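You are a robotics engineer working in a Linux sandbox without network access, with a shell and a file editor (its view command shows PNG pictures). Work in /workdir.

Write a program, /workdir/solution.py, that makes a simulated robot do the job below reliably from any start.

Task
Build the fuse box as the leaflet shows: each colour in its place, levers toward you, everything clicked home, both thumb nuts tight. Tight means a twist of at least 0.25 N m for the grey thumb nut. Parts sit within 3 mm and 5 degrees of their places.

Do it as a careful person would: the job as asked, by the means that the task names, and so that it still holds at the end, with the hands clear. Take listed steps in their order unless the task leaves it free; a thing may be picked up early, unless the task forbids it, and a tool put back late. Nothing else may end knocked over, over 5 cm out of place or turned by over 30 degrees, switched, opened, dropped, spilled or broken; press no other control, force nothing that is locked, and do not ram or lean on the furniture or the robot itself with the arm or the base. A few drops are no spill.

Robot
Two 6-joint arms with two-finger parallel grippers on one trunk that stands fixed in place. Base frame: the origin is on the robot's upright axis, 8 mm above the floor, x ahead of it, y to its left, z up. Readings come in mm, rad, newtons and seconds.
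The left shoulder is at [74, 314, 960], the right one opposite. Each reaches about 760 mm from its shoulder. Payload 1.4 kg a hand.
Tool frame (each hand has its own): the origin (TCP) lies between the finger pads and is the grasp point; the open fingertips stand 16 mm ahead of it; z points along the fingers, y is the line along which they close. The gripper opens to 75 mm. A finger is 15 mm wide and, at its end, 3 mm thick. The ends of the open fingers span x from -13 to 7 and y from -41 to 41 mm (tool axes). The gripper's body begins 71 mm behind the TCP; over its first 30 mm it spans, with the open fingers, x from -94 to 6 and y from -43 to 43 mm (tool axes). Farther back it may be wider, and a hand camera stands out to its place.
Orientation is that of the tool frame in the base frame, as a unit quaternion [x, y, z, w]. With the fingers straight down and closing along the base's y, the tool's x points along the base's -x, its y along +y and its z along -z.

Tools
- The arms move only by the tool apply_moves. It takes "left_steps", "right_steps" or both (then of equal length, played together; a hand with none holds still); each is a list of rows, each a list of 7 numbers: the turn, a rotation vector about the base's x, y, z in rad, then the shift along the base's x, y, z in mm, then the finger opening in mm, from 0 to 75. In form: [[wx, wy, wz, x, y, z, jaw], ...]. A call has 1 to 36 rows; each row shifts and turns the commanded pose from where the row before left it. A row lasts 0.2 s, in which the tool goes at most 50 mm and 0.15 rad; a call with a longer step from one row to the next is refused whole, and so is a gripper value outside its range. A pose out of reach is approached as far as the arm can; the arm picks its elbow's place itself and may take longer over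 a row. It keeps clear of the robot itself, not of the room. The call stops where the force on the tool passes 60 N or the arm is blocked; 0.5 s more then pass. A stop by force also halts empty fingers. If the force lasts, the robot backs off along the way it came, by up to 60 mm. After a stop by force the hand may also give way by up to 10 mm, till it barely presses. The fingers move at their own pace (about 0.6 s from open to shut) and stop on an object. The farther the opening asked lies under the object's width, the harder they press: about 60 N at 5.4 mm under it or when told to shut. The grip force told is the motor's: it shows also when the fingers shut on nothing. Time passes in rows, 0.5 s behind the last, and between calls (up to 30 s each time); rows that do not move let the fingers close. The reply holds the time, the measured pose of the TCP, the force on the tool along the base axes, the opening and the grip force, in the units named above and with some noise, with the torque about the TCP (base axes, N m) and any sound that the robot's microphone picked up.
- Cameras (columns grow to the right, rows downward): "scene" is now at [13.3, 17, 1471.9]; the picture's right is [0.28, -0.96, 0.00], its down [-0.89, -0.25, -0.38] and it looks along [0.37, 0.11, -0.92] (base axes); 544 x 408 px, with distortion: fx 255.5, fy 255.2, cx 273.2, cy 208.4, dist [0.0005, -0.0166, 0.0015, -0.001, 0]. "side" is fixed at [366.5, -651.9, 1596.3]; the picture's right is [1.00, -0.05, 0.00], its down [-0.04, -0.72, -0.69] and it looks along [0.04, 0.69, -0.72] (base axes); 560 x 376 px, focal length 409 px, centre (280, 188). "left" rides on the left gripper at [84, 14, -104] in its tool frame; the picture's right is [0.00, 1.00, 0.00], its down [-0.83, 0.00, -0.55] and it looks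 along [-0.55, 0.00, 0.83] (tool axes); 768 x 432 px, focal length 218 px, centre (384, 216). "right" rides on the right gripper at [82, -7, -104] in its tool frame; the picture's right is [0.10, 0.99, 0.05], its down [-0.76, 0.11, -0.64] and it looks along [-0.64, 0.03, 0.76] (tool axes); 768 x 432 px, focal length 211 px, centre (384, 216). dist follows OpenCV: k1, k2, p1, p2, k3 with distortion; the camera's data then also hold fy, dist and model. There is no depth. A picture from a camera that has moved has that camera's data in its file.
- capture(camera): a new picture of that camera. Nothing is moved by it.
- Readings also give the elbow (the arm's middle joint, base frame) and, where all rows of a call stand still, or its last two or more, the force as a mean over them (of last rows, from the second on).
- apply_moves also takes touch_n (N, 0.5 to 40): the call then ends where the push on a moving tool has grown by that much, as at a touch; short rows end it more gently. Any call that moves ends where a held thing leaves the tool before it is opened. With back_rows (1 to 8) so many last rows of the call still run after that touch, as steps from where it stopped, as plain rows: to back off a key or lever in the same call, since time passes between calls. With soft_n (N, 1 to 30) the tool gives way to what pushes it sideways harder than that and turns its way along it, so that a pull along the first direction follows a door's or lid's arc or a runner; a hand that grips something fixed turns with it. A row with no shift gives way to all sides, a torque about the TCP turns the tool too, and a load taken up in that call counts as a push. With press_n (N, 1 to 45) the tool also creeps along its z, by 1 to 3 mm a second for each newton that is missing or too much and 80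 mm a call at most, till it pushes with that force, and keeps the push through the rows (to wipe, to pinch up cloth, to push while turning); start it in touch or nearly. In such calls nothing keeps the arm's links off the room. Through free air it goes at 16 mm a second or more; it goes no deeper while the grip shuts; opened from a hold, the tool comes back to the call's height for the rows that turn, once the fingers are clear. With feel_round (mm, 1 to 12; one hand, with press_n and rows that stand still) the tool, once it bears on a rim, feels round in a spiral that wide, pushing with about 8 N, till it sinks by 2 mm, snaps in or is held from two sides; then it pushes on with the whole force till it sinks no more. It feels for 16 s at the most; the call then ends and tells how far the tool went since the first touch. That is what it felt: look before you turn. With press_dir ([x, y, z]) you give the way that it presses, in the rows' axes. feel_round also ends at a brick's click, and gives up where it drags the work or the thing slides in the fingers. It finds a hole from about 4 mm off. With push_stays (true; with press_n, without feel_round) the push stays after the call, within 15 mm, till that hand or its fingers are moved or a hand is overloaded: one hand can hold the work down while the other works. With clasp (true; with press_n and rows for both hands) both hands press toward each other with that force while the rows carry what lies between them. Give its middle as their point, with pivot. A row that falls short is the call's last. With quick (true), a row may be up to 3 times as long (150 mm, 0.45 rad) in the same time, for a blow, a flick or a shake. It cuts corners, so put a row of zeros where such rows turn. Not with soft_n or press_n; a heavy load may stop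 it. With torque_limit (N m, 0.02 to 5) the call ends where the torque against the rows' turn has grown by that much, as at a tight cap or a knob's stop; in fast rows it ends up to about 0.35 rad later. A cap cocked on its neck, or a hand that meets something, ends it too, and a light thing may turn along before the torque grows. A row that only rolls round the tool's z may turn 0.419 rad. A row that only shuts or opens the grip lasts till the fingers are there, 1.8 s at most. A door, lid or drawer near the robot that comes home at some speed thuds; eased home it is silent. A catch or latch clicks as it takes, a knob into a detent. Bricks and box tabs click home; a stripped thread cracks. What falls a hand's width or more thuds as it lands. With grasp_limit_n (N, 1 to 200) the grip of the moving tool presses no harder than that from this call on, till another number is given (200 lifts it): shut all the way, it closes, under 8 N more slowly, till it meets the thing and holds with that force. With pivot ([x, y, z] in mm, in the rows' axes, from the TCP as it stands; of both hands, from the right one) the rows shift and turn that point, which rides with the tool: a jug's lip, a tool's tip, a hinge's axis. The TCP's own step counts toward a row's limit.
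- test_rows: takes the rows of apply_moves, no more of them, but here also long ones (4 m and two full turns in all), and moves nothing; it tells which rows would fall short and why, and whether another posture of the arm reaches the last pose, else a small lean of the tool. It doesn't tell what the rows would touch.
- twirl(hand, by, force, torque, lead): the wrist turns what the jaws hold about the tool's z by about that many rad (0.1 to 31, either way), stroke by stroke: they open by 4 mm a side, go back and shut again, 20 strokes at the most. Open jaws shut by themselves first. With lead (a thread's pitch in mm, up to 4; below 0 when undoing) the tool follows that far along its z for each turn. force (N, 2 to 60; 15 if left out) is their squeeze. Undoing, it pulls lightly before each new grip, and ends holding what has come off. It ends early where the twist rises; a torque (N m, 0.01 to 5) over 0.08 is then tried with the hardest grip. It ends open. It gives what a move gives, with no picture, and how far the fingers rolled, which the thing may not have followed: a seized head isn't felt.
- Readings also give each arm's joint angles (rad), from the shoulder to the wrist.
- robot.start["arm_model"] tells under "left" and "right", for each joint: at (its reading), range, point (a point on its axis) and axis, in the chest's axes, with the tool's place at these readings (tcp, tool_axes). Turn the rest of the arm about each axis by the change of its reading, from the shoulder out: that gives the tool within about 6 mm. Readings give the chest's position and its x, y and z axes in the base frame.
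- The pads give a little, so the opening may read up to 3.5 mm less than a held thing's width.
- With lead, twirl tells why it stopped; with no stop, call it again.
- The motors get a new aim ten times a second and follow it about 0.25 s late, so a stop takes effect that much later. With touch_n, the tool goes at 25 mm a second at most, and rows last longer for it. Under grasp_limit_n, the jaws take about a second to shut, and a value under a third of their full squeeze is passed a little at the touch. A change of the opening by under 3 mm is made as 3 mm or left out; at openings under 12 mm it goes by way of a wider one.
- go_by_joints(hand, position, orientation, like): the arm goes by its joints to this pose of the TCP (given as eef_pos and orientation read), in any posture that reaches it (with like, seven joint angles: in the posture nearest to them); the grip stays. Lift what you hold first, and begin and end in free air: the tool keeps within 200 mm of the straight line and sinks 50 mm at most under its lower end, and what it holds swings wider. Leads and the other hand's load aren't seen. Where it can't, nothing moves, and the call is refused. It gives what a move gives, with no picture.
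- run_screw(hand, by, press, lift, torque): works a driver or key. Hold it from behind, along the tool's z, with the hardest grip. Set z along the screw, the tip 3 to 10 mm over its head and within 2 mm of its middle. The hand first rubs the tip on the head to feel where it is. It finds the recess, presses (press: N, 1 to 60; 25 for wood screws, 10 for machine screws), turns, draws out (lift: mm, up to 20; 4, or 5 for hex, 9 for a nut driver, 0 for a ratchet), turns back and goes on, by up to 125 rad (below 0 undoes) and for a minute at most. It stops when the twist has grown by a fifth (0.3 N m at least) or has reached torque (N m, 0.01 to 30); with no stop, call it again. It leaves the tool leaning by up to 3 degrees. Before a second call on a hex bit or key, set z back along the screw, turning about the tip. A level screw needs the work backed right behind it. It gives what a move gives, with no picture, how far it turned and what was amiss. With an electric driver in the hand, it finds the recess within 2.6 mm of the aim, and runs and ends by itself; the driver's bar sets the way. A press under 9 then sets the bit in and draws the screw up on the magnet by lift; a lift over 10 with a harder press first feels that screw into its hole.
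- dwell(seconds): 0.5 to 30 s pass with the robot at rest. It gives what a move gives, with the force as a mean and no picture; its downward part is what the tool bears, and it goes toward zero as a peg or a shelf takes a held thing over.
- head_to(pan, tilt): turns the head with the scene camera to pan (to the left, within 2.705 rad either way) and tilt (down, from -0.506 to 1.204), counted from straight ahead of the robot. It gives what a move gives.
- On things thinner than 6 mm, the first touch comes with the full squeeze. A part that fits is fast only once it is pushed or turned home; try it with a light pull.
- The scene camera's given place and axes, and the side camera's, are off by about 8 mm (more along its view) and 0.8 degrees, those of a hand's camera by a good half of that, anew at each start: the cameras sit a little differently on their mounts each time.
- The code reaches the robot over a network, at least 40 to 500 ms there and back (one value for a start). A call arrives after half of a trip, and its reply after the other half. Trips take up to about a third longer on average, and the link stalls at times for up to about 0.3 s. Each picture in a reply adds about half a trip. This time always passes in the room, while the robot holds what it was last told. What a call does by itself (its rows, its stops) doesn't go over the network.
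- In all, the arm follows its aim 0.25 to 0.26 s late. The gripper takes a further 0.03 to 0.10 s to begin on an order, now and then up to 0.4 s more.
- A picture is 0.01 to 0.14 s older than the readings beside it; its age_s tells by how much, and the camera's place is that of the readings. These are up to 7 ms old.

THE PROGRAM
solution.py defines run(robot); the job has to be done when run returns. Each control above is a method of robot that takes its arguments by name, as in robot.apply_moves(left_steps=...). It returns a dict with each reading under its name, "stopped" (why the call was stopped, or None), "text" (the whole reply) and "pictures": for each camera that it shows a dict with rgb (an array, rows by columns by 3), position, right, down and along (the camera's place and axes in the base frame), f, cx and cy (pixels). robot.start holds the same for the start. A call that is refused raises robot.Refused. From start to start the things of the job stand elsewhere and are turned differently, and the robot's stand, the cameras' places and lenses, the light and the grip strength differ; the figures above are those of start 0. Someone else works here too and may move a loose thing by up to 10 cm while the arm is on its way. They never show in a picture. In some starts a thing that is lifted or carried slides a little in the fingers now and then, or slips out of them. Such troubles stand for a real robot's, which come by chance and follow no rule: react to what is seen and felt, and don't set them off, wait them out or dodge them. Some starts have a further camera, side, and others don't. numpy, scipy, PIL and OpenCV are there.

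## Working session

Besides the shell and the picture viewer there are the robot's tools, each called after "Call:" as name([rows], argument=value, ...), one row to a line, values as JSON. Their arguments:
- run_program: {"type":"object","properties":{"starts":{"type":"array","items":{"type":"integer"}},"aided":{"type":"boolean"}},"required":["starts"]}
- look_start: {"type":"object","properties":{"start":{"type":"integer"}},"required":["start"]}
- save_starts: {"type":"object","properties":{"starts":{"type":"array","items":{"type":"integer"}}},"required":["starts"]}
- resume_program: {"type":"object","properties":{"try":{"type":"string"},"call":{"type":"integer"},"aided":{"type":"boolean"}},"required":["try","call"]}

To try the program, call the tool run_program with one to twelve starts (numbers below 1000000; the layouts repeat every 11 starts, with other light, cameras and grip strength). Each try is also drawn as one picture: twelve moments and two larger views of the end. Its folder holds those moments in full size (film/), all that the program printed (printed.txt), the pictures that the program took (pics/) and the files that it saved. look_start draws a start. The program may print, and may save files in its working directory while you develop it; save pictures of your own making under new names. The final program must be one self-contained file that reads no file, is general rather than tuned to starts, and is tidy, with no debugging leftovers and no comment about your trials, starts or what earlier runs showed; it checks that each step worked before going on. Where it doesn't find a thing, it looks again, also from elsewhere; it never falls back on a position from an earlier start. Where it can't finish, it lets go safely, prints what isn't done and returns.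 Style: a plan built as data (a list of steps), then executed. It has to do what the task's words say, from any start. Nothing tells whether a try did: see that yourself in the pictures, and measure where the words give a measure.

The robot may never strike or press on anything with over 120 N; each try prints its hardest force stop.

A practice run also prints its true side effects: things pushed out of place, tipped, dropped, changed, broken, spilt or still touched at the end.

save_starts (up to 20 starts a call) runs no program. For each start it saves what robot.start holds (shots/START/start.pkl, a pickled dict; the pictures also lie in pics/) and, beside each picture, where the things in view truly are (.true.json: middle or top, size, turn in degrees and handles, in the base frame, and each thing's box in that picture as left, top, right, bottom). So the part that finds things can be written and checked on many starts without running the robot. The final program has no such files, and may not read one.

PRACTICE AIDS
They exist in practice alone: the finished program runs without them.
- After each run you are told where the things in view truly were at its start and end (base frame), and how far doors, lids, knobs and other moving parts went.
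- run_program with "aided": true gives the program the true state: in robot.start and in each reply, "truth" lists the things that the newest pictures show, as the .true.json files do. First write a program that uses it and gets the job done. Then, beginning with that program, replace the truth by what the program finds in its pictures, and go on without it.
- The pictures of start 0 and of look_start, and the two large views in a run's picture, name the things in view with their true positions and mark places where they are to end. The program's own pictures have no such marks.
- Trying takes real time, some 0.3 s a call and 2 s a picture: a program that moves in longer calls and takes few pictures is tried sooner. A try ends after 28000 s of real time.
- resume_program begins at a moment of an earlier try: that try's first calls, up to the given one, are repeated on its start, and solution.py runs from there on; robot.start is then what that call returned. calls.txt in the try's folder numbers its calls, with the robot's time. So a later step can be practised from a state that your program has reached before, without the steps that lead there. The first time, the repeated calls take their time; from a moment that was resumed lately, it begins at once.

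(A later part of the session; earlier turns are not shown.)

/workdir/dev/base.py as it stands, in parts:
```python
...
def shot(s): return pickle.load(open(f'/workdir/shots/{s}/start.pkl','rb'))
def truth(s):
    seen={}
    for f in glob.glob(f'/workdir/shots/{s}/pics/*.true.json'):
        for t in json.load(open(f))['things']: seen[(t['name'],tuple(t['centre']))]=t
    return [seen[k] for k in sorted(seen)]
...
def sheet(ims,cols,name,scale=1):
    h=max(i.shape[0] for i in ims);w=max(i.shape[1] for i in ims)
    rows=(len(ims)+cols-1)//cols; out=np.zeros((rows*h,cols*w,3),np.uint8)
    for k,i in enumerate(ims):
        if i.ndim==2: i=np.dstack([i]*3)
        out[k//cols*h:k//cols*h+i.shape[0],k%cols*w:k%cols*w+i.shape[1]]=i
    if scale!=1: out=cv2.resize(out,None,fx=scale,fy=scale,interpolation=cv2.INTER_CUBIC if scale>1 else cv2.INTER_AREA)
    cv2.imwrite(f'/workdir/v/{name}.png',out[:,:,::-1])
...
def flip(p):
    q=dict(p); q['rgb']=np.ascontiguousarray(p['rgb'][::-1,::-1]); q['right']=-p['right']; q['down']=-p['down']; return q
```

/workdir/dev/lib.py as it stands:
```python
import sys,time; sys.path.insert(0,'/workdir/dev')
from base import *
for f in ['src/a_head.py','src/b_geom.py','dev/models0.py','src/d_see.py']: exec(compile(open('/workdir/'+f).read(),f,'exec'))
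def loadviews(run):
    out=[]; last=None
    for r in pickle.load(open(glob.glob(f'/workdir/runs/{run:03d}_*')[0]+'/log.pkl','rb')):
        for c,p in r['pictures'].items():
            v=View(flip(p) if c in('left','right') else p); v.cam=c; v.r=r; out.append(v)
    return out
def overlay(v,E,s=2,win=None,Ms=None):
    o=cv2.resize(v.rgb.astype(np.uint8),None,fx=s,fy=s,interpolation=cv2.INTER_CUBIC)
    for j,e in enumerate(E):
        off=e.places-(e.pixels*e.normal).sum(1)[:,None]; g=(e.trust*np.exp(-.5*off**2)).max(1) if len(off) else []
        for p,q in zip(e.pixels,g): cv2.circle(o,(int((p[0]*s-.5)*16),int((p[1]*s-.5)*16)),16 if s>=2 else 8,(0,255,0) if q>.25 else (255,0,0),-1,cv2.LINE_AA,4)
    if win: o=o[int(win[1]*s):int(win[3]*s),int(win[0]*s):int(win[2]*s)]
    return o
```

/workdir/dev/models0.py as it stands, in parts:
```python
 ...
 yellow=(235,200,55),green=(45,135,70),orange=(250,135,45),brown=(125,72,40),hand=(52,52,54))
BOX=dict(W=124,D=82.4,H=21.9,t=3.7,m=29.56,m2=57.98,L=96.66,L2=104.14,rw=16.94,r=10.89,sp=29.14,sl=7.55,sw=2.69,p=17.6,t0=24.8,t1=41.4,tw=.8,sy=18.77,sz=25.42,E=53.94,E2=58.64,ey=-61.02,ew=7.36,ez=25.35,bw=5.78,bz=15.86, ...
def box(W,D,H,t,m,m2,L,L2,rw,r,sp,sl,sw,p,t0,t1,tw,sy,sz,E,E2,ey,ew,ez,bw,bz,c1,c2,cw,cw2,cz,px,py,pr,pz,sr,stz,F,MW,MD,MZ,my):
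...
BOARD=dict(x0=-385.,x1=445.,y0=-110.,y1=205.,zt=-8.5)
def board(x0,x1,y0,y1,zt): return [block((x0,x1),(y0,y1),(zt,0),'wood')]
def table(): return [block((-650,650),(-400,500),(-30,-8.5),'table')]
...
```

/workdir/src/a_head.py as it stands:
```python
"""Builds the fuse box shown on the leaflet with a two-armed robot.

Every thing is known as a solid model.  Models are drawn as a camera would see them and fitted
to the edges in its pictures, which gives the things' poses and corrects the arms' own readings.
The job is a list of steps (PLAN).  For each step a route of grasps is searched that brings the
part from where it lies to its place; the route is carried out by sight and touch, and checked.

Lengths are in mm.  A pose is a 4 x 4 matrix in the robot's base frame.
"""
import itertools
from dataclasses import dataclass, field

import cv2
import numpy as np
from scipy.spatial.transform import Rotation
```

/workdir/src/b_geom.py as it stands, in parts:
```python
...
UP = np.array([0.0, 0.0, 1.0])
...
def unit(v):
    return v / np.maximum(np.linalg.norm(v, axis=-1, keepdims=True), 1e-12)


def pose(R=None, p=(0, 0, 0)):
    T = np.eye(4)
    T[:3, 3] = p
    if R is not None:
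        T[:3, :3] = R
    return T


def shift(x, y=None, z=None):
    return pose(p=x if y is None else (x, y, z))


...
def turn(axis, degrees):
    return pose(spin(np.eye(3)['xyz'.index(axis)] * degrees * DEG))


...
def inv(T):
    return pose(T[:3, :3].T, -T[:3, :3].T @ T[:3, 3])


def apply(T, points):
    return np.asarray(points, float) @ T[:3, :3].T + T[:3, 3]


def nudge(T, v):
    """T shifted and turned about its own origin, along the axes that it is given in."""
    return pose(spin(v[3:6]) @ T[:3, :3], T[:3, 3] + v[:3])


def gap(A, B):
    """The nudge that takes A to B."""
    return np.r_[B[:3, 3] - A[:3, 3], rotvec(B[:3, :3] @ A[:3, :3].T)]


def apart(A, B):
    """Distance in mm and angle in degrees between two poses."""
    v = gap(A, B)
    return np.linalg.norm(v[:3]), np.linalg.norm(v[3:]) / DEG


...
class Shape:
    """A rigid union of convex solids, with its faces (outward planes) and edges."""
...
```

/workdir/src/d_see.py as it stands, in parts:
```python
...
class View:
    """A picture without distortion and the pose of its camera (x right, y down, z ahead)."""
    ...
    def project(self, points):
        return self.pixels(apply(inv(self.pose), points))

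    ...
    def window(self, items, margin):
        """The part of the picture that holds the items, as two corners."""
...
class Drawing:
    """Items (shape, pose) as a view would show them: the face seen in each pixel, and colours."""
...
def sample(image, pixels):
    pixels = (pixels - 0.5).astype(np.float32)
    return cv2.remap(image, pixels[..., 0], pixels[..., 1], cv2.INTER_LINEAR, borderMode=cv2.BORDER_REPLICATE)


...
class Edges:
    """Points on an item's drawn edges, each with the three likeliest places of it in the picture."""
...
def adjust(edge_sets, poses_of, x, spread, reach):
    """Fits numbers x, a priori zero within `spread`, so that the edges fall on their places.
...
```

View /workdir/v/a.png

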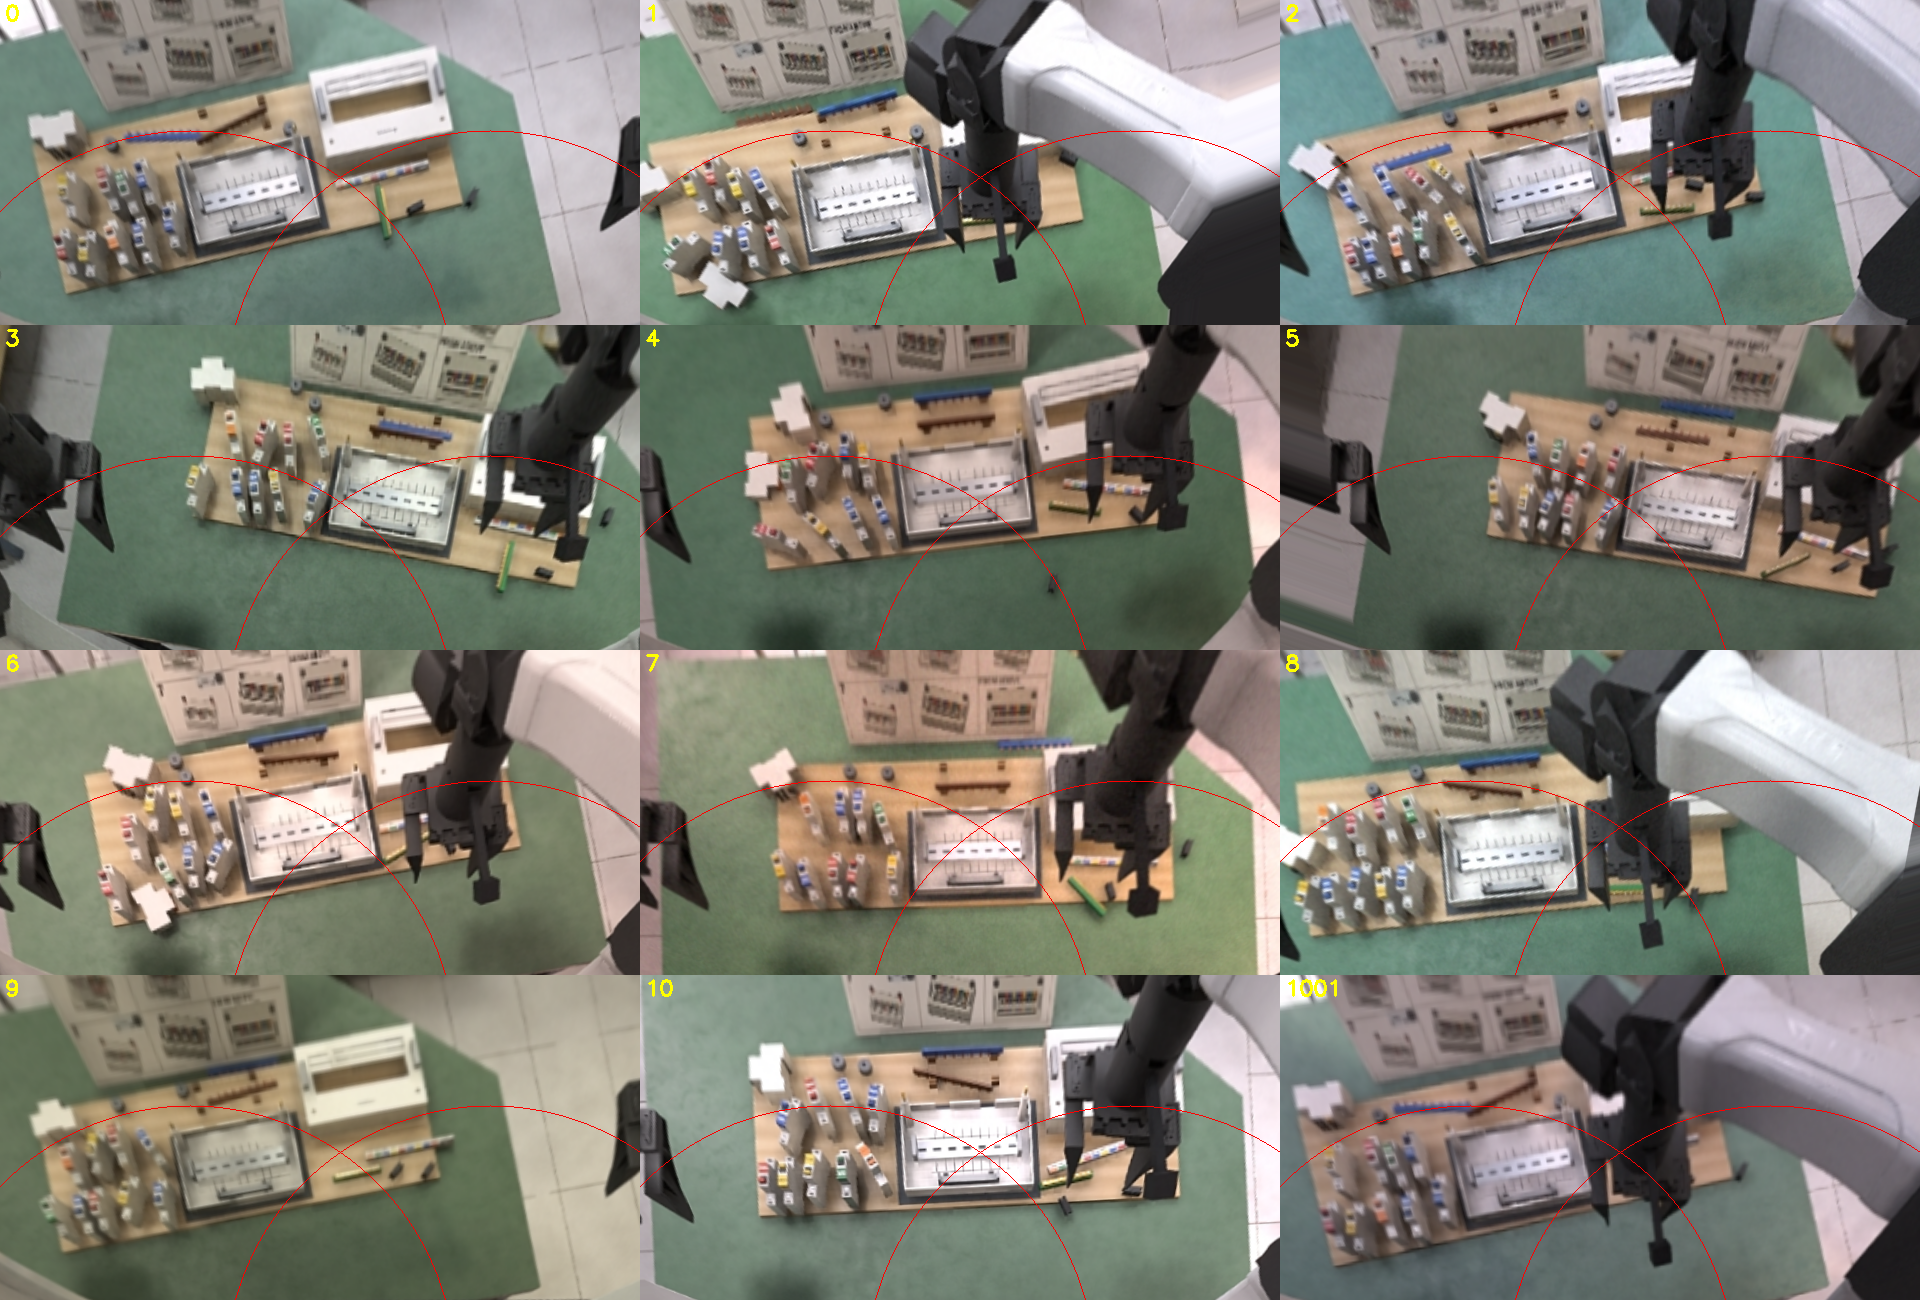

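```bash
cd /workdir && python - <<'E'
import re
s=open('dev/models0.py').read()
new="BOX=dict(W=124,D=82.4,H=21.9,t=3.7,m=29.56,m2=57.98,L=96.66,L2=104.14,rw=16.94,r=10.89,sp=29.14,sl=7.55,sw=2.69,p=17.6,t0=24.8,t1=41.4,tw=.8,sy=18.77,sz=25.42,E=53.94,E2=58.64,ey=-61.02,ew=7.36,ez=25.35,bw=5.78,bz=15.86,c1=38.92,c2=48.38,cw=6.47,cw2=9.06,cz=21.54,px=108.19,py=55.94,pr=6.84,pz=62.35,sr=2.45,stz=78.18,F=5.,MW=139.2,MD=95.,MZ=1.,my=-1.45)"
s=re.sub(r'BOX=dict\(.*\)',new,s,1); open('dev/models0.py','w').write(s)
E
cat > src/e_arm.py <<'E'

# --------------------------------------------------------------------------------------------
# The arms' geometry
# --------------------------------------------------------------------------------------------

SIDES = ('left', 'right')
ROOT = {'left': np.array([60, 300, 959.9]), 'right': np.array([60, -300, 959.9])}
UPPER, FORE, BEND, LINK = 264.0, np.hypot(60, 245), np.arctan2(60, 245), 74.0
WRIST = np.array([-44.0, 0.0, -166.3])      # the wrist's centre in the tool frame
LOWEST = np.array([-2.58, -1.535, 0.035, -1.535, 0.035, -2.059])
HIGHEST = np.array([2.58, 2.059, 3.054, 1.535, 3.106, 2.059])


def dot(a, b):
    return (a * b).sum(-1)


def joints(side, T):
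    """The joint angles for tool poses, and how far (about mm) these lie within the arm's reach."""
    x, z = T[..., :3, 0], T[..., :3, 2]
    wrist = T[..., :3, 3] + T[..., :3, :3] @ WRIST - ROOT[side]
    out = unit(wrist * [1, 1, 0])
    lean = np.arctan2(dot(z, out), z[..., 2]) % (2 * np.pi)
    r, h = dot(wrist, out) - 20 - LINK * np.sin(lean), wrist[..., 2] - LINK * np.cos(lean)
    elbow = np.arccos(np.clip((r * r + h * h - UPPER ** 2 - FORE ** 2) / (2 * UPPER * FORE), -1, 1))
    shoulder = np.arctan2(r, h) - np.arctan2(FORE * np.sin(elbow), UPPER + FORE * np.cos(elbow))
    hinge = np.cos(lean)[..., None] * out - np.sin(lean)[..., None] * UP
    q = np.stack([np.arctan2(out[..., 1], out[..., 0]), shoulder, elbow + BEND, lean - shoulder - elbow - BEND,
                  np.arccos(np.clip(dot(z, np.cross(UP, out)), -1, 1)),
                  np.arctan2(dot(np.cross(hinge, x), z), dot(hinge, x))], -1)
    return q, np.minimum(UPPER + FORE - np.hypot(r, h), 150 * np.minimum(q - LOWEST, HIGHEST - q).min(-1))


def linkage(side, q):
    """For joint angles: the tool's pose, and a point on each joint's axis and that axis."""
    q = np.moveaxis(np.asarray(q, float), -1, 0)[..., None]
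    out = np.concatenate([np.cos(q[0]), np.sin(q[0]), 0 * q[0]], -1)
    across = np.cross(UP, out)

    def toward(angle):
        return np.sin(angle) * out + np.cos(angle) * UP

    lean = q[1] + q[2] + q[3]
    shoulder = ROOT[side] + 20 * out
    elbow = shoulder + UPPER * toward(q[1])
    fore = elbow + FORE * toward(q[1] + q[2] - BEND)
    wrist = fore + LINK * toward(lean)
    hinge = toward(lean + np.pi / 2)
    z = np.sin(q[4]) * toward(lean) + np.cos(q[4]) * across
    x = np.cos(q[5]) * hinge + np.sin(q[5]) * np.cross(z, hinge)
    T = np.zeros(out.shape[:-1] + (4, 4))
    T[..., :3, :3], T[..., 3, 3] = np.stack([x, np.cross(z, x), z], -1), 1
    T[..., :3, 3] = wrist - T[..., :3, :3] @ WRIST
    points = np.stack([ROOT[side] + 0 * out, shoulder, elbow, fore, wrist, wrist], -2)
    return T, points, np.stack([UP + 0 * out, across, across, across, hinge, z], -2)
E
cat > /tmp/find.py <<'E'

def from_above(view, image, z, x=(200, 850), y=(-600, 680), step=3.0):
    X, Y = np.meshgrid(np.arange(*x, step), np.arange(*y, step), indexing='ij')
    return sample(image, view.project(np.dstack([X, Y, np.full(X.shape, z)])))

def find_box(view, BOXS, GROUND):
    best = (-1,)
    seen = np.log(from_above(view, view.rgb, 755) + 25)
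    for yaw in range(-126, -53, 4):
        T = shift(480, 50, 747) @ turn('z', yaw)
        drawn = Drawing(view, [(BOXS, T), (GROUND, T)], fine=1).rgb
        model = np.log(from_above(view, drawn, 755, (480 - 120, 480 + 120), (50 - 150, 50 + 150)) + 25)
        _, score, _, (j, i) = cv2.minMaxLoc(cv2.matchTemplate(seen, model, cv2.TM_CCOEFF_NORMED))
        best = max(best, (score, yaw, 200 + 3 * i + 120, -600 + 3 * j + 150))
    return shift(best[2], best[3], 747) @ turn('z', best[1]), best[0]

def fit_pose(view, items, spread, reaches):
    items = list(items)
    for reach in reaches:
        shape, T = items[0]
        e = Edges(Drawing(view, items, view.window(items[:1], 12)), 0, reach)
        x, info, sup = adjust([e], lambda x: [inv(view.pose) @ nudge(T, x)], np.zeros(6), spread, reach)
        D = nudge(T, x) @ inv(T)
        items = [(s, D @ t) for s, t in items]
    return items[0][1], sup[0] / max(len(e.points), 1), len(e.points)
E
cat > /tmp/a.py <<'E'
exec(open('/workdir/dev/lib.py').read()); exec(open('src/e_arm.py').read()); exec(open('/tmp/find.py').read())
q=np.random.uniform(LOWEST,HIGHEST,(5,6))*0.3+[0,.3,1,.5,1,0]; T,_,_=linkage('left',q); print(abs(joints('left',T)[0]-q).max())
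B=Shape(box(**BOX)); G=Shape(board(**BOARD)+table())
import os
for s in sorted(map(int,os.listdir('shots'))):
    st=shot(s); v=View(st['pictures']['scene']); t=time.time()
    T,sc=find_box(v,B,G); T2,q,n=fit_pose(v,[(B,T),(G,T)],[20,20,.1,.01,.01,.1],(4,2))
    print(s,s%11,round(sc,2),T[:3,3],T2[:3,3],round(np.degrees(np.arctan2(T2[1,0],T2[0,0])),1),round(q,2),n,round(time.time()-t,1), [ (t['size']) for t in truth(s) if 'cover' in t['name'] or 'residual' in t['name'] or 'blue' in t['name']])
E
python /tmp/a.py
```

```text
1.3322676295501878e-15
0 0 0.76 [464. 180. 747.] [465.668 178.757 747.01 ] -77.3 0.49 505 0.3 [[157.0, 6.0, 19.0], [248.0, 165.0, 59.0], [34.0, 87.0, 72.0]]
1 1 0.73 [449. 228. 747.] [448.809 226.75  747.051] -79.3 0.4 599 0.3 [[161.0, 6.0, 20.0], [254.0, 169.0, 60.0], [35.0, 89.0, 73.0]]
2 2 0.71 [470. 150. 747.] [470.013 153.743 747.038] -76.5 0.34 461 0.3 [[160.0, 6.0, 20.0], [253.0, 168.0, 60.0], [35.0, 89.0, 73.0]]
3 3 0.69 [ 509. -105.  747.] [ 506.105 -102.838  746.977] -100.6 0.36 500 0.3 [[152.0, 6.0, 19.0], [240.0, 160.0, 57.0], [33.0, 84.0, 69.0]]
4 4 0.83 [524.  33. 747.] [524.129  32.136 747.005] -83.2 0.51 453 0.3 [[154.0, 6.0, 19.0], [243.0, 162.0, 57.0], [34.0, 86.0, 70.0]]
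5 5 0.72 [ 479. -138.  747.] [ 478.01  -136.98   746.956] -98.9 0.45 531 0.3 [[150.0, 6.0, 19.0], [237.0, 158.0, 56.0], [33.0, 83.0, 69.0]]
6 6 0.8 [491.  69. 747.] [491.296  69.849 747.033] -79.1 0.42 440 0.3 [[161.0, 6.0, 20.0], [255.0, 169.0, 60.0], [35.0, 90.0, 74.0]]
7 7 0.71 [452.  12. 747.] [449.866  13.23  746.953] -88.5 0.4 585 0.3 [[151.0, 6.0, 19.0], [238.0, 158.0, 56.0], [33.0, 84.0, 69.0]]
8 8 0.75 [437. 219. 747.] [439.018 219.65  747.044] -83.2 0.4 562 0.3 [[159.0, 6.0, 20.0], [251.0, 167.0, 59.0], [35.0, 88.0, 73.0]]
9 9 0.65 [479. 207. 747.] [475.432 207.605 746.985] -79.0 0.35 400 0.3 [[152.0, 6.0, 19.0], [240.0, 160.0, 57.0], [33.0, 85.0, 70.0]]
10 10 0.7 [503.  24. 747.] [506.181  23.75  747.042] -87.5 0.33 613 0.3 [[161.0, 6.0, 20.0], [254.0, 169.0, 60.0], [35.0, 89.0, 73.0]]
11 0 0.75 [458. 186. 747.] [459.807 185.935 746.999] -77.1 0.47 484 0.3 [[157.0, 6.0, 19.0], [248.0, 165.0, 59.0], [34.0, 87.0, 72.0]]
12 1 0.77 [452. 222. 747.] [452.294 221.826 747.052] -79.7 0.41 558 0.3 [[161.0, 6.0, 20.0], [254.0, 169.0, 60.0], [35.0, 89.0, 73.0]]
14 3 0.78 [524. -99. 747.] [524.998 -97.625 746.974] -100.0 0.45 435 0.3 [[152.0, 6.0, 19.0], [240.0, 160.0, 57.0], [33.0, 84.0, 69.0]]
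16 5 0.74 [ 464. -138.  747.] [ 463.942 -135.156  746.95 ] -99.2 0.47 596 0.3 [[150.0, 6.0, 19.0], [237.0, 158.0, 56.0], [33.0, 83.0, 69.0]]
19 8 0.73 [461. 216. 747.] [463.258 217.258 747.022] -83.9 0.36 492 0.3 [[159.0, 6.0, 20.0], [251.0, 167.0, 59.0], [35.0, 88.0, 73.0]]
22 0 0.78 [440. 177. 747.] [439.882 175.811 747.004] -77.3 0.5 519 0.3 [[157.0, 6.0, 19.0], [248.0, 165.0, 59.0], [34.0, 87.0, 72.0]]
23 1 0.77 [449. 219. 747.] [451.048 218.948 747.027] -79.6 0.43 441 0.3 [[161.0, 6.0, 20.0], [254.0, 169.0, 60.0], [35.0, 89.0, 73.0]]
25 3 0.7 [509. -87. 747.] [508.438 -88.524 746.964] -100.2 0.4 465 0.3 [[152.0, 6.0, 19.0], [240.0, 160.0, 57.0], [33.0, 84.0, 69.0]]
27 5 0.72 [ 470. -123.  747.] [ 470.259 -121.728  746.957] -99.8 0.44 496 0.3 [[150.0, 6.0, 19.0], [237.0, 158.0, 56.0], [33.0, 83.0, 69.0]]
30 8 0.76 [467. 216. 747.] [467.724 215.709 747.016] -84.1 0.35 359 0.3 [[159.0, 6.0, 20.0], [251.0, 167.0, 59.0], [35.0, 88.0, 73.0]]
33 0 0.78 [461. 189. 747.] [462.955 186.487 747.011] -77.4 0.49 478 0.3 [[157.0, 6.0, 19.0], [248.0, 165.0, 59.0], [34.0, 87.0, 72.0]]
34 1 0.74 [452. 216. 747.] [453.106 214.974 747.025] -80.1 0.32 440 0.3 [[161.0, 6.0, 20.0], [254.0, 169.0, 60.0], [35.0, 89.0, 73.0]]
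44 0 0.8 [455. 171. 747.] [456.048 168.687 747.001] -77.5 0.49 386 0.3 [[157.0, 6.0, 19.0], [248.0, 165.0, 59.0], [34.0, 87.0, 72.0]]
1001 0 0.73 [467. 201. 747.] [469.403 197.667 747.009] -77.6 0.45 386 0.3 [[157.0, 6.0, 19.0], [248.0, 165.0, 59.0], [34.0, 87.0, 72.0]]
5000 6 0.7 [506.  57. 747.] [506.748  59.054 747.018] -78.5 0.27 429 0.3 [[161.0, 6.0, 20.0], [255.0, 169.0, 60.0], [35.0, 90.0, 74.0]]
77777 7 0.63 [455.  15. 747.] [452.333  17.169 746.984] -88.6 0.29 443 0.3 [[151.0, 6.0, 19.0], [238.0, 158.0, 56.0], [33.0, 84.0, 69.0]]<stdin>:4: DeprecationWarning: 'count' is passed as positional argument
```

```bash
cd /workdir && cat > dev/simple2.py <<'E'
import pickle
def orient(head=0,pitch=0,roll=0): return turn('z',head)@turn('y',180-pitch)@turn('z',roll)
def toolpose(r,h): return pose(Rotation.from_quat(r[h+'_orientation']).as_matrix(),r[h+'_eef_pos'])
def aimed(h,p,pitch,roll=0,side=0):
    d=np.array(p)-ROOT[h]; return shift(p)@turn('z',np.degrees(np.arctan2(d[1],d[0])))@turn('x',side)@orient(0,pitch,roll)
class Sim:
    def __init__(s,robot):
        s.r=robot; s.last=robot.start; s.log=[]; s.cur={h:toolpose(s.last,h) for h in SIDES}; s.jaw={h:75 for h in SIDES}
    def run(s,h,Ts,hold=2,quiet=True,**kw):
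        rows=[]
        for T in Ts:
            g=gap(s.cur[h],T); rows.append([*g[3:],*g[:3],s.jaw[h]]); s.cur[h]=T
        rows+=[[0]*6+[s.jaw[h]]]*hold
        for i in range(0,len(rows),36): r=s.r.apply_moves(**{h+'_steps':rows[i:i+36]},**kw)
        s.last=r
        extra=[l for l in r['text'].split('\n') if not any(k in l for k in('clock','_eef','_orient','_force','_mean','_ft_','_gripper','_joint a','_elbow','chest','head pan','joints allow'))]
        g=gap(s.cur[h],toolpose(r,h))
        if not quiet or r['stopped'] or extra: print(h,s.cur[h][:3,3].round(1),'err',g[:3].round(1),np.degrees(g[3:]).round(1),'F',r[h+'_wrist_force'],'w',r[h+'_gripper_width'],r[h+'_grasp_force'],r['stopped'],extra)
        if 'out of reach' in r['text'] or r['stopped']: s.cur[h]=toolpose(r,h)
        return r
    def path(s,h,A,T):
        a,b=joints(h,A)[0],joints(h,T)[0]
        for n in range(1,200):
            P=linkage(h,np.linspace(a,b,n+1))[0]
            if all(d<45 and w<7.8 for d,w in (apart(u,v) for u,v in zip(P,P[1:]))): return P[1:]
    def go(s,h,T,jaw=None,**kw):
        if jaw is not None: s.jaw[h]=jaw
        assert joints(h,T)[1]>0,(h,T)
        return s.run(h,s.path(h,s.cur[h],T),**kw)
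    def line(s,h,T,jaw=None,step=30,**kw):
        if jaw is not None: s.jaw[h]=jaw
        g=gap(s.cur[h],T); n=int(max(np.linalg.norm(g[:3])/step,np.linalg.norm(g[3:])/.12))+1
        return s.run(h,[nudge(s.cur[h],g*k/n) for k in range(1,n+1)],**kw)
    def snap(s,c,tag=''):
        r=s.r.capture(camera=c); r['tag']=tag; r['last']={k:v for k,v in s.last.items() if k!='pictures'}; s.log.append(r); return r
    def save(s): pickle.dump(s.log,open('log.pkl','wb'))
def park(h): return aimed(h,[230,520 if h=='left' else -520,960],0)
E
cat > /tmp/e.py <<'E'
def run(robot):
    s=Sim(robot); rng=np.random.default_rng(1)
    mount={h:inv(toolpose(robot.start,h))@View(robot.start['pictures'][h]).told for h in SIDES}
    for h in SIDES: s.go(h,park(h))
    robot.head_to(pan=0.1,tilt=0.98)
    v=View(s.snap('scene')['pictures']['scene']); B=Shape(box(**BOX)); G=Shape(board(**BOARD)+table())
    T,_=find_box(v,B,G); T,_,_=fit_pose(v,[(B,T),(G,T)],[20,20,.1,.01,.01,.1],(4,2)); print(T.round(3).tolist())
    for h in SIDES:
        Ts=[]
        for it in range(20000):
            p=apply(T,[rng.uniform(-200,200),rng.uniform(-200,110),rng.uniform(115,220)])
            A=aimed(h,p,rng.uniform(-5,55),rng.uniform(-112,112),rng.uniform(-25,25))
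            if joints(h,A)[1]<8 or A[0,3]<330: continue
            c=apply(inv(A@mount[h]),apply(T,[0,0,10]))
            if c[2]<100 or abs(c[0]/c[2])>.8 or not -.55<c[1]/c[2]<0.05 or np.linalg.norm(c)>330: continue
            if apply(A,[[84,0,-104],[-94,43,-64],[-94,-43,-64]])[:,2].min()<880: continue
            Ts.append(A)
            if len(Ts)==22: break
        print(h,len(Ts))
        k=0
        while Ts:
            q=joints(h,s.cur[h])[0]; A=Ts.pop(int(np.argmin([abs(joints(h,A)[0]-q).sum() for A in Ts])))
            P=s.path(h,s.cur[h],A)
            if P[:,2,3].min()<850: print('skip'); continue
            s.go(h,A,jaw=(75,50,25,0,75,75)[k] if k<6 else 75,hold=3); s.snap(h,'box'); k+=1
        if h=='left':
            for pit in(55,62,70):
                A=aimed(h,apply(T,[-20,130,150]),pit)
                if joints(h,A)[1]>3: s.go(h,A); s.snap(h,'leaflet'); break
        for x,y in ([(-250,-40),(-330,100),(-180,110)] if h=='left' else [(260,-40),(250,100),(60,130)]):
            for pit in(10,20,30,40,50,60):
                A=aimed(h,apply(T,[x,y,135]),pit)
                if joints(h,A)[1]>5: s.go(h,A); s.snap(h,'survey'); break
        s.go(h,park(h))
    s.save()
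E
cat src/a_head.py src/b_geom.py dev/models0.py src/d_see.py src/e_arm.py /tmp/find.py dev/simple2.py /tmp/e.py > solution.py
```

```text
(no output)
```

Call:
run_program(starts=[1,3,4,7,10,6], aided=true)

```text
start 1: the program ran to its end; ended at 146 s after 106 calls; force stops 0; side effects: none; picture: runs/008_start1/film.png
truly, at the start (base frame, mm): cable grommet middle [428.0, -105.0, 751.0], turned 107.0 degrees; cable grommet middle [538.0, -176.0, 751.0], turned -116.0 degrees; brown comb busbar middle [645.0, 428.0, 736.0], turned 101.0 degrees; blue comb busbar middle [648.0, 246.0, 757.0], turned 104.0 degrees; fuse box cover middle [624.0, -45.0, 772.0], turned 97.0 degrees; green earth bar middle [417.0, 7.0, 750.0], turned -86.0 degrees; residual current switch middle [491.0, 668.0, 760.0], turned 128.0 degrees; twenty amp breaker middle [361.0, 394.0, 778.0], turned 109.0 degrees; sixteen amp breaker middle [465.0, 421.0, 778.0], turned -61.0 degrees; ten amp breaker middle [461.0, 466.0, 777.0], turned 107.0 degrees; sixteen amp breaker middle [348.0, 498.0, 778.0], turned -97.0 degrees; twenty amp breaker middle [485.0, 513.0, 778.0], turned 98.0 degrees; ten amp breaker middle [464.0, 554.0, 777.0], turned 108.0 degrees; sixteen amp breaker middle [357.0, 449.0, 778.0], turned -80.0 degrees; two amp breaker middle [345.0, 584.0, 777.0], turned 47.0 degrees; night rate contactor middle [280.0, 528.0, 749.0], turned -170.0 degrees
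truly, at the end (base frame, mm): cable grommet middle [428.0, -105.0, 751.0], turned 107.0 degrees; cable grommet middle [538.0, -176.0, 751.0], turned -116.0 degrees; brown comb busbar middle [645.0, 428.0, 736.0], turned 101.0 degrees; blue comb busbar middle [648.0, 246.0, 757.0], turned 104.0 degrees; fuse box cover middle [624.0, -45.0, 772.0], turned 97.0 degrees; green earth bar middle [417.0, 7.0, 750.0], turned -86.0 degrees; residual current switch middle [491.0, 668.0, 760.0], turned 128.0 degrees; twenty amp breaker middle [361.0, 394.0, 778.0], turned 109.0 degrees; sixteen amp breaker middle [465.0, 421.0, 778.0], turned -61.0 degrees; ten amp breaker middle [461.0, 466.0, 777.0], turned 107.0 degrees; sixteen amp breaker middle [348.0, 498.0, 778.0], turned -97.0 degrees; twenty amp breaker middle [485.0, 513.0, 778.0], turned 98.0 degrees; ten amp breaker middle [464.0, 554.0, 777.0], turned 108.0 degrees; sixteen amp breaker middle [357.0, 449.0, 778.0], turned -80.0 degrees; two amp breaker middle [345.0, 584.0, 777.0], turned 47.0 degrees; night rate contactor middle [280.0, 528.0, 749.0], turned -170.0 degrees
[[0.189, 0.982, -0.02, 447.222], [-0.982, 0.188, -0.025, 228.068], [-0.021, 0.024, 0.999, 747.051], [0.0, 0.0, 0.0, 1.0]]
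left 22
right 22

start 3: the program ran to its end; ended at 159 s after 108 calls; force stops 0; side effects: none; picture: runs/008_start3/film.png
truly, at the start (base frame, mm): cable grommet middle [361.0, -408.0, 751.0], turned -108.0 degrees; cable grommet middle [482.0, -541.0, 743.0], turned 160.0 degrees; brown comb busbar middle [634.0, -120.0, 757.0], turned -100.0 degrees; blue comb busbar middle [657.0, -143.0, 746.0], turned 80.0 degrees; fuse box cover middle [555.0, -375.0, 771.0], turned 79.0 degrees; green earth bar middle [374.0, -330.0, 749.0], turned 168.0 degrees; residual current switch middle [740.0, 267.0, 760.0], turned 111.0 degrees; twenty amp breaker middle [592.0, 111.0, 777.0], turned -88.0 degrees; sixteen amp breaker middle [502.0, 209.0, 777.0], turned 97.0 degrees; ten amp breaker middle [510.0, 291.0, 776.0], turned -107.0 degrees; sixteen amp breaker middle [499.0, 175.0, 777.0], turned -86.0 degrees; twenty amp breaker middle [598.0, 161.0, 777.0], turned 68.0 degrees; ten amp breaker middle [503.0, 136.0, 776.0], turned -80.0 degrees; sixteen amp breaker middle [482.0, 60.0, 777.0], turned -112.0 degrees; two amp breaker middle [609.0, 55.0, 776.0], turned -69.0 degrees; night rate contactor middle [616.0, 221.0, 775.0], turned 98.0 degrees
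truly, at the end (base frame, mm): cable grommet middle [361.0, -408.0, 751.0], turned -108.0 degrees; cable grommet middle [482.0, -541.0, 743.0], turned 160.0 degrees; brown comb busbar middle [634.0, -120.0, 757.0], turned -100.0 degrees; blue comb busbar middle [657.0, -143.0, 746.0], turned 80.0 degrees; fuse box cover middle [555.0, -375.0, 771.0], turned 79.0 degrees; green earth bar middle [374.0, -330.0, 749.0], turned 168.0 degrees; residual current switch middle [740.0, 267.0, 760.0], turned 111.0 degrees; twenty amp breaker middle [592.0, 111.0, 777.0], turned -88.0 degrees; sixteen amp breaker middle [502.0, 209.0, 777.0], turned 97.0 degrees; ten amp breaker middle [510.0, 291.0, 776.0], turned -107.0 degrees; sixteen amp breaker middle [499.0, 175.0, 777.0], turned -86.0 degrees; twenty amp breaker middle [598.0, 161.0, 777.0], turned 68.0 degrees; ten amp breaker middle [503.0, 136.0, 776.0], turned -80.0 degrees; sixteen amp breaker middle [482.0, 60.0, 777.0], turned -112.0 degrees; two amp breaker middle [609.0, 55.0, 776.0], turned -69.0 degrees; night rate contactor middle [616.0, 221.0, 775.0], turned 98.0 degrees
[[-0.188, 0.981, 0.044, 507.175], [-0.982, -0.187, -0.011, -101.216], [-0.003, -0.045, 0.999, 746.978], [0.0, 0.0, 0.0, 1.0]]
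left 22
right 22

start 4: the program ran to its end; ended at 198 s after 108 calls; force stops 0; side effects: none; picture: runs/008_start4/film.png
truly, at the start (base frame, mm): cable grommet middle [471.0, -320.0, 762.0], turned 45.0 degrees; cable grommet middle [336.0, -155.0, 753.0], turned -12.0 degrees; brown comb busbar middle [644.0, 41.0, 767.0], turned -82.0 degrees; blue comb busbar middle [693.0, 48.0, 767.0], turned -82.0 degrees; fuse box cover middle [655.0, -222.0, 782.0], turned 104.0 degrees; green earth bar middle [483.0, -197.0, 761.0], turned 83.0 degrees; residual current switch middle [647.0, 361.0, 770.0], turned 117.0 degrees; twenty amp breaker middle [536.0, 300.0, 788.0], turned 72.0 degrees; sixteen amp breaker middle [436.0, 228.0, 788.0], turned -65.0 degrees; ten amp breaker middle [538.0, 208.0, 787.0], turned -85.0 degrees; sixteen amp breaker middle [439.0, 174.0, 788.0], turned 111.0 degrees; twenty amp breaker middle [397.0, 378.0, 788.0], turned -17.0 degrees; ten amp breaker middle [412.0, 291.0, 787.0], turned 138.0 degrees; sixteen amp breaker middle [556.0, 242.0, 788.0], turned 88.0 degrees; two amp breaker middle [508.0, 347.0, 787.0], turned -92.0 degrees; night rate contactor middle [534.0, 417.0, 762.0], turned 150.0 degrees
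truly, at the end (base frame, mm): cable grommet middle [471.0, -320.0, 762.0], turned 45.0 degrees; cable grommet middle [336.0, -155.0, 753.0], turned -12.0 degrees; brown comb busbar middle [644.0, 41.0, 767.0], turned -82.0 degrees; blue comb busbar middle [693.0, 48.0, 767.0], turned -82.0 degrees; fuse box cover middle [655.0, -222.0, 782.0], turned 104.0 degrees; green earth bar middle [483.0, -197.0, 761.0], turned 83.0 degrees; residual current switch middle [647.0, 361.0, 770.0], turned 117.0 degrees; twenty amp breaker middle [536.0, 300.0, 788.0], turned 72.0 degrees; sixteen amp breaker middle [436.0, 228.0, 788.0], turned -65.0 degrees; ten amp breaker middle [538.0, 208.0, 787.0], turned -85.0 degrees; sixteen amp breaker middle [439.0, 174.0, 788.0], turned 111.0 degrees; twenty amp breaker middle [397.0, 378.0, 788.0], turned -17.0 degrees; ten amp breaker middle [412.0, 291.0, 787.0], turned 138.0 degrees; sixteen amp breaker middle [556.0, 242.0, 788.0], turned 88.0 degrees; two amp breaker middle [508.0, 347.0, 787.0], turned -92.0 degrees; night rate contactor middle [534.0, 417.0, 762.0], turned 150.0 degrees
[[0.118, 0.993, -0.003, 524.047], [-0.993, 0.118, -0.004, 32.744], [-0.004, 0.003, 1.0, 747.007], [0.0, 0.0, 0.0, 1.0]]
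left 22
right 22

start 7: the program ran to its end; ended at 191 s after 108 calls; force stops 0; side effects: none; picture: runs/008_start7/film.png
truly, at the start (base frame, mm): cable grommet middle [393.0, -257.0, 753.0], turned -164.0 degrees; cable grommet middle [483.0, -413.0, 745.0], turned 161.0 degrees; brown comb busbar middle [599.0, 19.0, 758.0], turned -88.0 degrees; blue comb busbar middle [698.0, -106.0, 739.0], turned 92.0 degrees; fuse box cover middle [582.0, -243.0, 773.0], turned 95.0 degrees; green earth bar middle [384.0, -212.0, 750.0], turned 44.0 degrees; residual current switch middle [609.0, 402.0, 761.0], turned 106.0 degrees; twenty amp breaker middle [406.0, 241.0, 779.0], turned 79.0 degrees; sixteen amp breaker middle [399.0, 332.0, 778.0], turned 107.0 degrees; ten amp breaker middle [416.0, 380.0, 778.0], turned 107.0 degrees; sixteen amp breaker middle [533.0, 232.0, 778.0], turned -88.0 degrees; twenty amp breaker middle [408.0, 278.0, 779.0], turned -88.0 degrees; ten amp breaker middle [412.0, 168.0, 778.0], turned -93.0 degrees; sixteen amp breaker middle [534.0, 266.0, 778.0], turned 90.0 degrees; two amp breaker middle [509.0, 190.0, 777.0], turned -71.0 degrees; night rate contactor middle [527.0, 329.0, 777.0], turned -72.0 degrees
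truly, at the end (base frame, mm): cable grommet middle [393.0, -257.0, 753.0], turned -164.0 degrees; cable grommet middle [483.0, -413.0, 745.0], turned 161.0 degrees; brown comb busbar middle [599.0, 19.0, 758.0], turned -88.0 degrees; blue comb busbar middle [698.0, -106.0, 739.0], turned 92.0 degrees; fuse box cover middle [582.0, -243.0, 773.0], turned 95.0 degrees; green earth bar middle [384.0, -212.0, 750.0], turned 44.0 degrees; residual current switch middle [609.0, 402.0, 761.0], turned 106.0 degrees; twenty amp breaker middle [406.0, 241.0, 779.0], turned 79.0 degrees; sixteen amp breaker middle [399.0, 332.0, 778.0], turned 107.0 degrees; ten amp breaker middle [416.0, 380.0, 778.0], turned 107.0 degrees; sixteen amp breaker middle [533.0, 232.0, 778.0], turned -88.0 degrees; twenty amp breaker middle [408.0, 278.0, 779.0], turned -88.0 degrees; ten amp breaker middle [412.0, 168.0, 778.0], turned -93.0 degrees; sixteen amp breaker middle [534.0, 266.0, 778.0], turned 90.0 degrees; two amp breaker middle [509.0, 190.0, 777.0], turned -71.0 degrees; night rate contactor middle [527.0, 329.0, 777.0], turned -72.0 degrees
[[0.035, 0.998, 0.048, 449.562], [-0.999, 0.035, -0.007, 11.004], [-0.009, -0.048, 0.999, 746.951], [0.0, 0.0, 0.0, 1.0]]
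left 22
right 22

start 10: the program ran to its end; ended at 149 s after 108 calls; force stops 0; side effects: none; picture: runs/008_start10/film.png
truly, at the start (base frame, mm): cable grommet middle [419.0, -306.0, 756.0], turned -95.0 degrees; cable grommet middle [390.0, -174.0, 752.0], turned -147.0 degrees; brown comb busbar middle [634.0, 53.0, 757.0], turned 78.0 degrees; blue comb busbar middle [686.0, 35.0, 761.0], turned -87.0 degrees; fuse box cover middle [628.0, -257.0, 777.0], turned 93.0 degrees; green earth bar middle [440.0, -174.0, 755.0], turned -76.0 degrees; residual current switch middle [634.0, 414.0, 765.0], turned -96.0 degrees; twenty amp breaker middle [411.0, 396.0, 783.0], turned -89.0 degrees; sixteen amp breaker middle [526.0, 360.0, 783.0], turned 72.0 degrees; ten amp breaker middle [427.0, 313.0, 782.0], turned -97.0 degrees; sixteen amp breaker middle [565.0, 247.0, 783.0], turned -69.0 degrees; twenty amp breaker middle [565.0, 308.0, 783.0], turned -72.0 degrees; ten amp breaker middle [413.0, 361.0, 782.0], turned 89.0 degrees; sixteen amp breaker middle [553.0, 197.0, 783.0], turned -97.0 degrees; two amp breaker middle [428.0, 253.0, 782.0], turned 93.0 degrees; night rate contactor middle [446.0, 204.0, 781.0], turned -57.0 degrees
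truly, at the end (base frame, mm): cable grommet middle [419.0, -306.0, 756.0], turned -95.0 degrees; cable grommet middle [390.0, -174.0, 752.0], turned -147.0 degrees; brown comb busbar middle [634.0, 53.0, 757.0], turned 78.0 degrees; blue comb busbar middle [686.0, 35.0, 761.0], turned -87.0 degrees; fuse box cover middle [628.0, -257.0, 777.0], turned 93.0 degrees; green earth bar middle [440.0, -174.0, 755.0], turned -76.0 degrees; residual current switch middle [634.0, 414.0, 765.0], turned -96.0 degrees; twenty amp breaker middle [411.0, 396.0, 783.0], turned -89.0 degrees; sixteen amp breaker middle [526.0, 360.0, 783.0], turned 72.0 degrees; ten amp breaker middle [427.0, 313.0, 782.0], turned -97.0 degrees; sixteen amp breaker middle [565.0, 247.0, 783.0], turned -69.0 degrees; twenty amp breaker middle [565.0, 308.0, 783.0], turned -72.0 degrees; ten amp breaker middle [413.0, 361.0, 782.0], turned 89.0 degrees; sixteen amp breaker middle [553.0, 197.0, 783.0], turned -97.0 degrees; two amp breaker middle [428.0, 253.0, 782.0], turned 93.0 degrees; night rate contactor middle [446.0, 204.0, 781.0], turned -57.0 degrees
[[0.041, 0.998, -0.051, 505.562], [-0.999, 0.041, 0.009, 24.989], [0.011, 0.051, 0.999, 747.047], [0.0, 0.0, 0.0, 1.0]]
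left 22
right 22

start 6: the program ran to its end; ended at 163 s after 108 calls; force stops 0; side effects: none; picture: runs/008_start6/film.png
truly, at the start (base frame, mm): cable grommet middle [470.0, -217.0, 750.0], turned 25.0 degrees; cable grommet middle [501.0, -328.0, 750.0], turned -145.0 degrees; brown comb busbar middle [641.0, 88.0, 754.0], turned 93.0 degrees; blue comb busbar middle [682.0, 110.0, 756.0], turned -79.0 degrees; fuse box cover middle [665.0, -181.0, 771.0], turned 99.0 degrees; green earth bar middle [465.0, -131.0, 749.0], turned -58.0 degrees; residual current switch middle [601.0, 426.0, 759.0], turned -17.0 degrees; twenty amp breaker middle [366.0, 446.0, 778.0], turned 104.0 degrees; sixteen amp breaker middle [418.0, 238.0, 777.0], turned -115.0 degrees; ten amp breaker middle [522.0, 362.0, 777.0], turned 82.0 degrees; sixteen amp breaker middle [515.0, 255.0, 777.0], turned 110.0 degrees; twenty amp breaker middle [464.0, 405.0, 778.0], turned -82.0 degrees; ten amp breaker middle [512.0, 315.0, 777.0], turned 101.0 degrees; sixteen amp breaker middle [412.0, 290.0, 777.0], turned -87.0 degrees; two amp breaker middle [387.0, 333.0, 776.0], turned 120.0 degrees; night rate contactor middle [345.0, 373.0, 750.0], turned -173.0 degrees
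truly, at the end (base frame, mm): cable grommet middle [470.0, -217.0, 750.0], turned 25.0 degrees; cable grommet middle [501.0, -328.0, 750.0], turned -145.0 degrees; brown comb busbar middle [641.0, 88.0, 754.0], turned 93.0 degrees; blue comb busbar middle [682.0, 110.0, 756.0], turned -79.0 degrees; fuse box cover middle [665.0, -181.0, 771.0], turned 99.0 degrees; green earth bar middle [465.0, -131.0, 749.0], turned -58.0 degrees; residual current switch middle [601.0, 426.0, 759.0], turned -17.0 degrees; twenty amp breaker middle [366.0, 446.0, 778.0], turned 104.0 degrees; sixteen amp breaker middle [418.0, 238.0, 777.0], turned -115.0 degrees; ten amp breaker middle [522.0, 362.0, 777.0], turned 82.0 degrees; sixteen amp breaker middle [515.0, 255.0, 777.0], turned 110.0 degrees; twenty amp breaker middle [464.0, 405.0, 778.0], turned -82.0 degrees; ten amp breaker middle [512.0, 315.0, 777.0], turned 101.0 degrees; sixteen amp breaker middle [412.0, 290.0, 777.0], turned -87.0 degrees; two amp breaker middle [387.0, 333.0, 776.0], turned 120.0 degrees; night rate contactor middle [345.0, 373.0, 750.0], turned -173.0 degrees
[[0.187, 0.982, -0.017, 491.142], [-0.982, 0.187, 0.004, 70.178], [0.007, 0.016, 1.0, 747.032], [0.0, 0.0, 0.0, 1.0]]
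left 22
right 22
```

```bash
cd /workdir && cat > dev/lib.py <<'E'
import sys,time,os; sys.path.insert(0,'/workdir/dev')
from base import *
for f in ['src/a_head.py','src/b_geom.py','dev/models0.py','src/d_see.py','src/e_arm.py','/tmp/find.py','dev/simple2.py']: exec(compile(open(os.path.join('/workdir',f)).read(),f,'exec'))
def rundir(run,start=None): return glob.glob(f'/workdir/runs/{run:03d}_start'+('*' if start is None else str(start)))[0]
def loadviews(run,start=None):
    out=[]; last=None
    for r in pickle.load(open(rundir(run,start)+'/log.pkl','rb')):
        for c,p in r['pictures'].items():
            v=View(flip(p) if c in('left','right') else p); v.cam=c; v.r=r; v.tag=r.get('tag')
            if 'last' in r and c in SIDES: v.tool=toolpose(r['last'],c); v.w=r['last'][c+'_gripper_width']
            out.append(v)
    return out
def overlay(v,E,s=2,win=None,Ms=None):
    o=cv2.resize(v.rgb.astype(np.uint8),None,fx=s,fy=s,interpolation=cv2.INTER_CUBIC)
    for j,e in enumerate(E):
        off=e.places-(e.pixels*e.normal).sum(1)[:,None]; g=(e.trust*np.exp(-.5*off**2)).max(1) if len(off) else []
        for p,q in zip(e.pixels,g): cv2.circle(o,(int((p[0]*s-.5)*16),int((p[1]*s-.5)*16)),16 if s>=2 else 8,(0,255,0) if q>.25 else (255,0,0),-1,cv2.LINE_AA,4)
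    if win: o=o[int(win[1]*s):int(win[3]*s),int(win[0]*s):int(win[2]*s)]
    return o
E
cp /tmp/find.py dev/find0.py; sed -i "s#/tmp/find.py#dev/find0.py#" dev/lib.py
cat > /tmp/a.py <<'E'
exec(open('/workdir/dev/lib.py').read())
ims=[]
for s in (1,3,4,7,10,6):
    for v in loadviews(8,s):
        if v.tag=='leaflet': ims.append(v.rgb.astype(np.uint8))
sheet(ims,2,'a',1.3)
E
python /tmp/a.py
```

```text
(no output)
```

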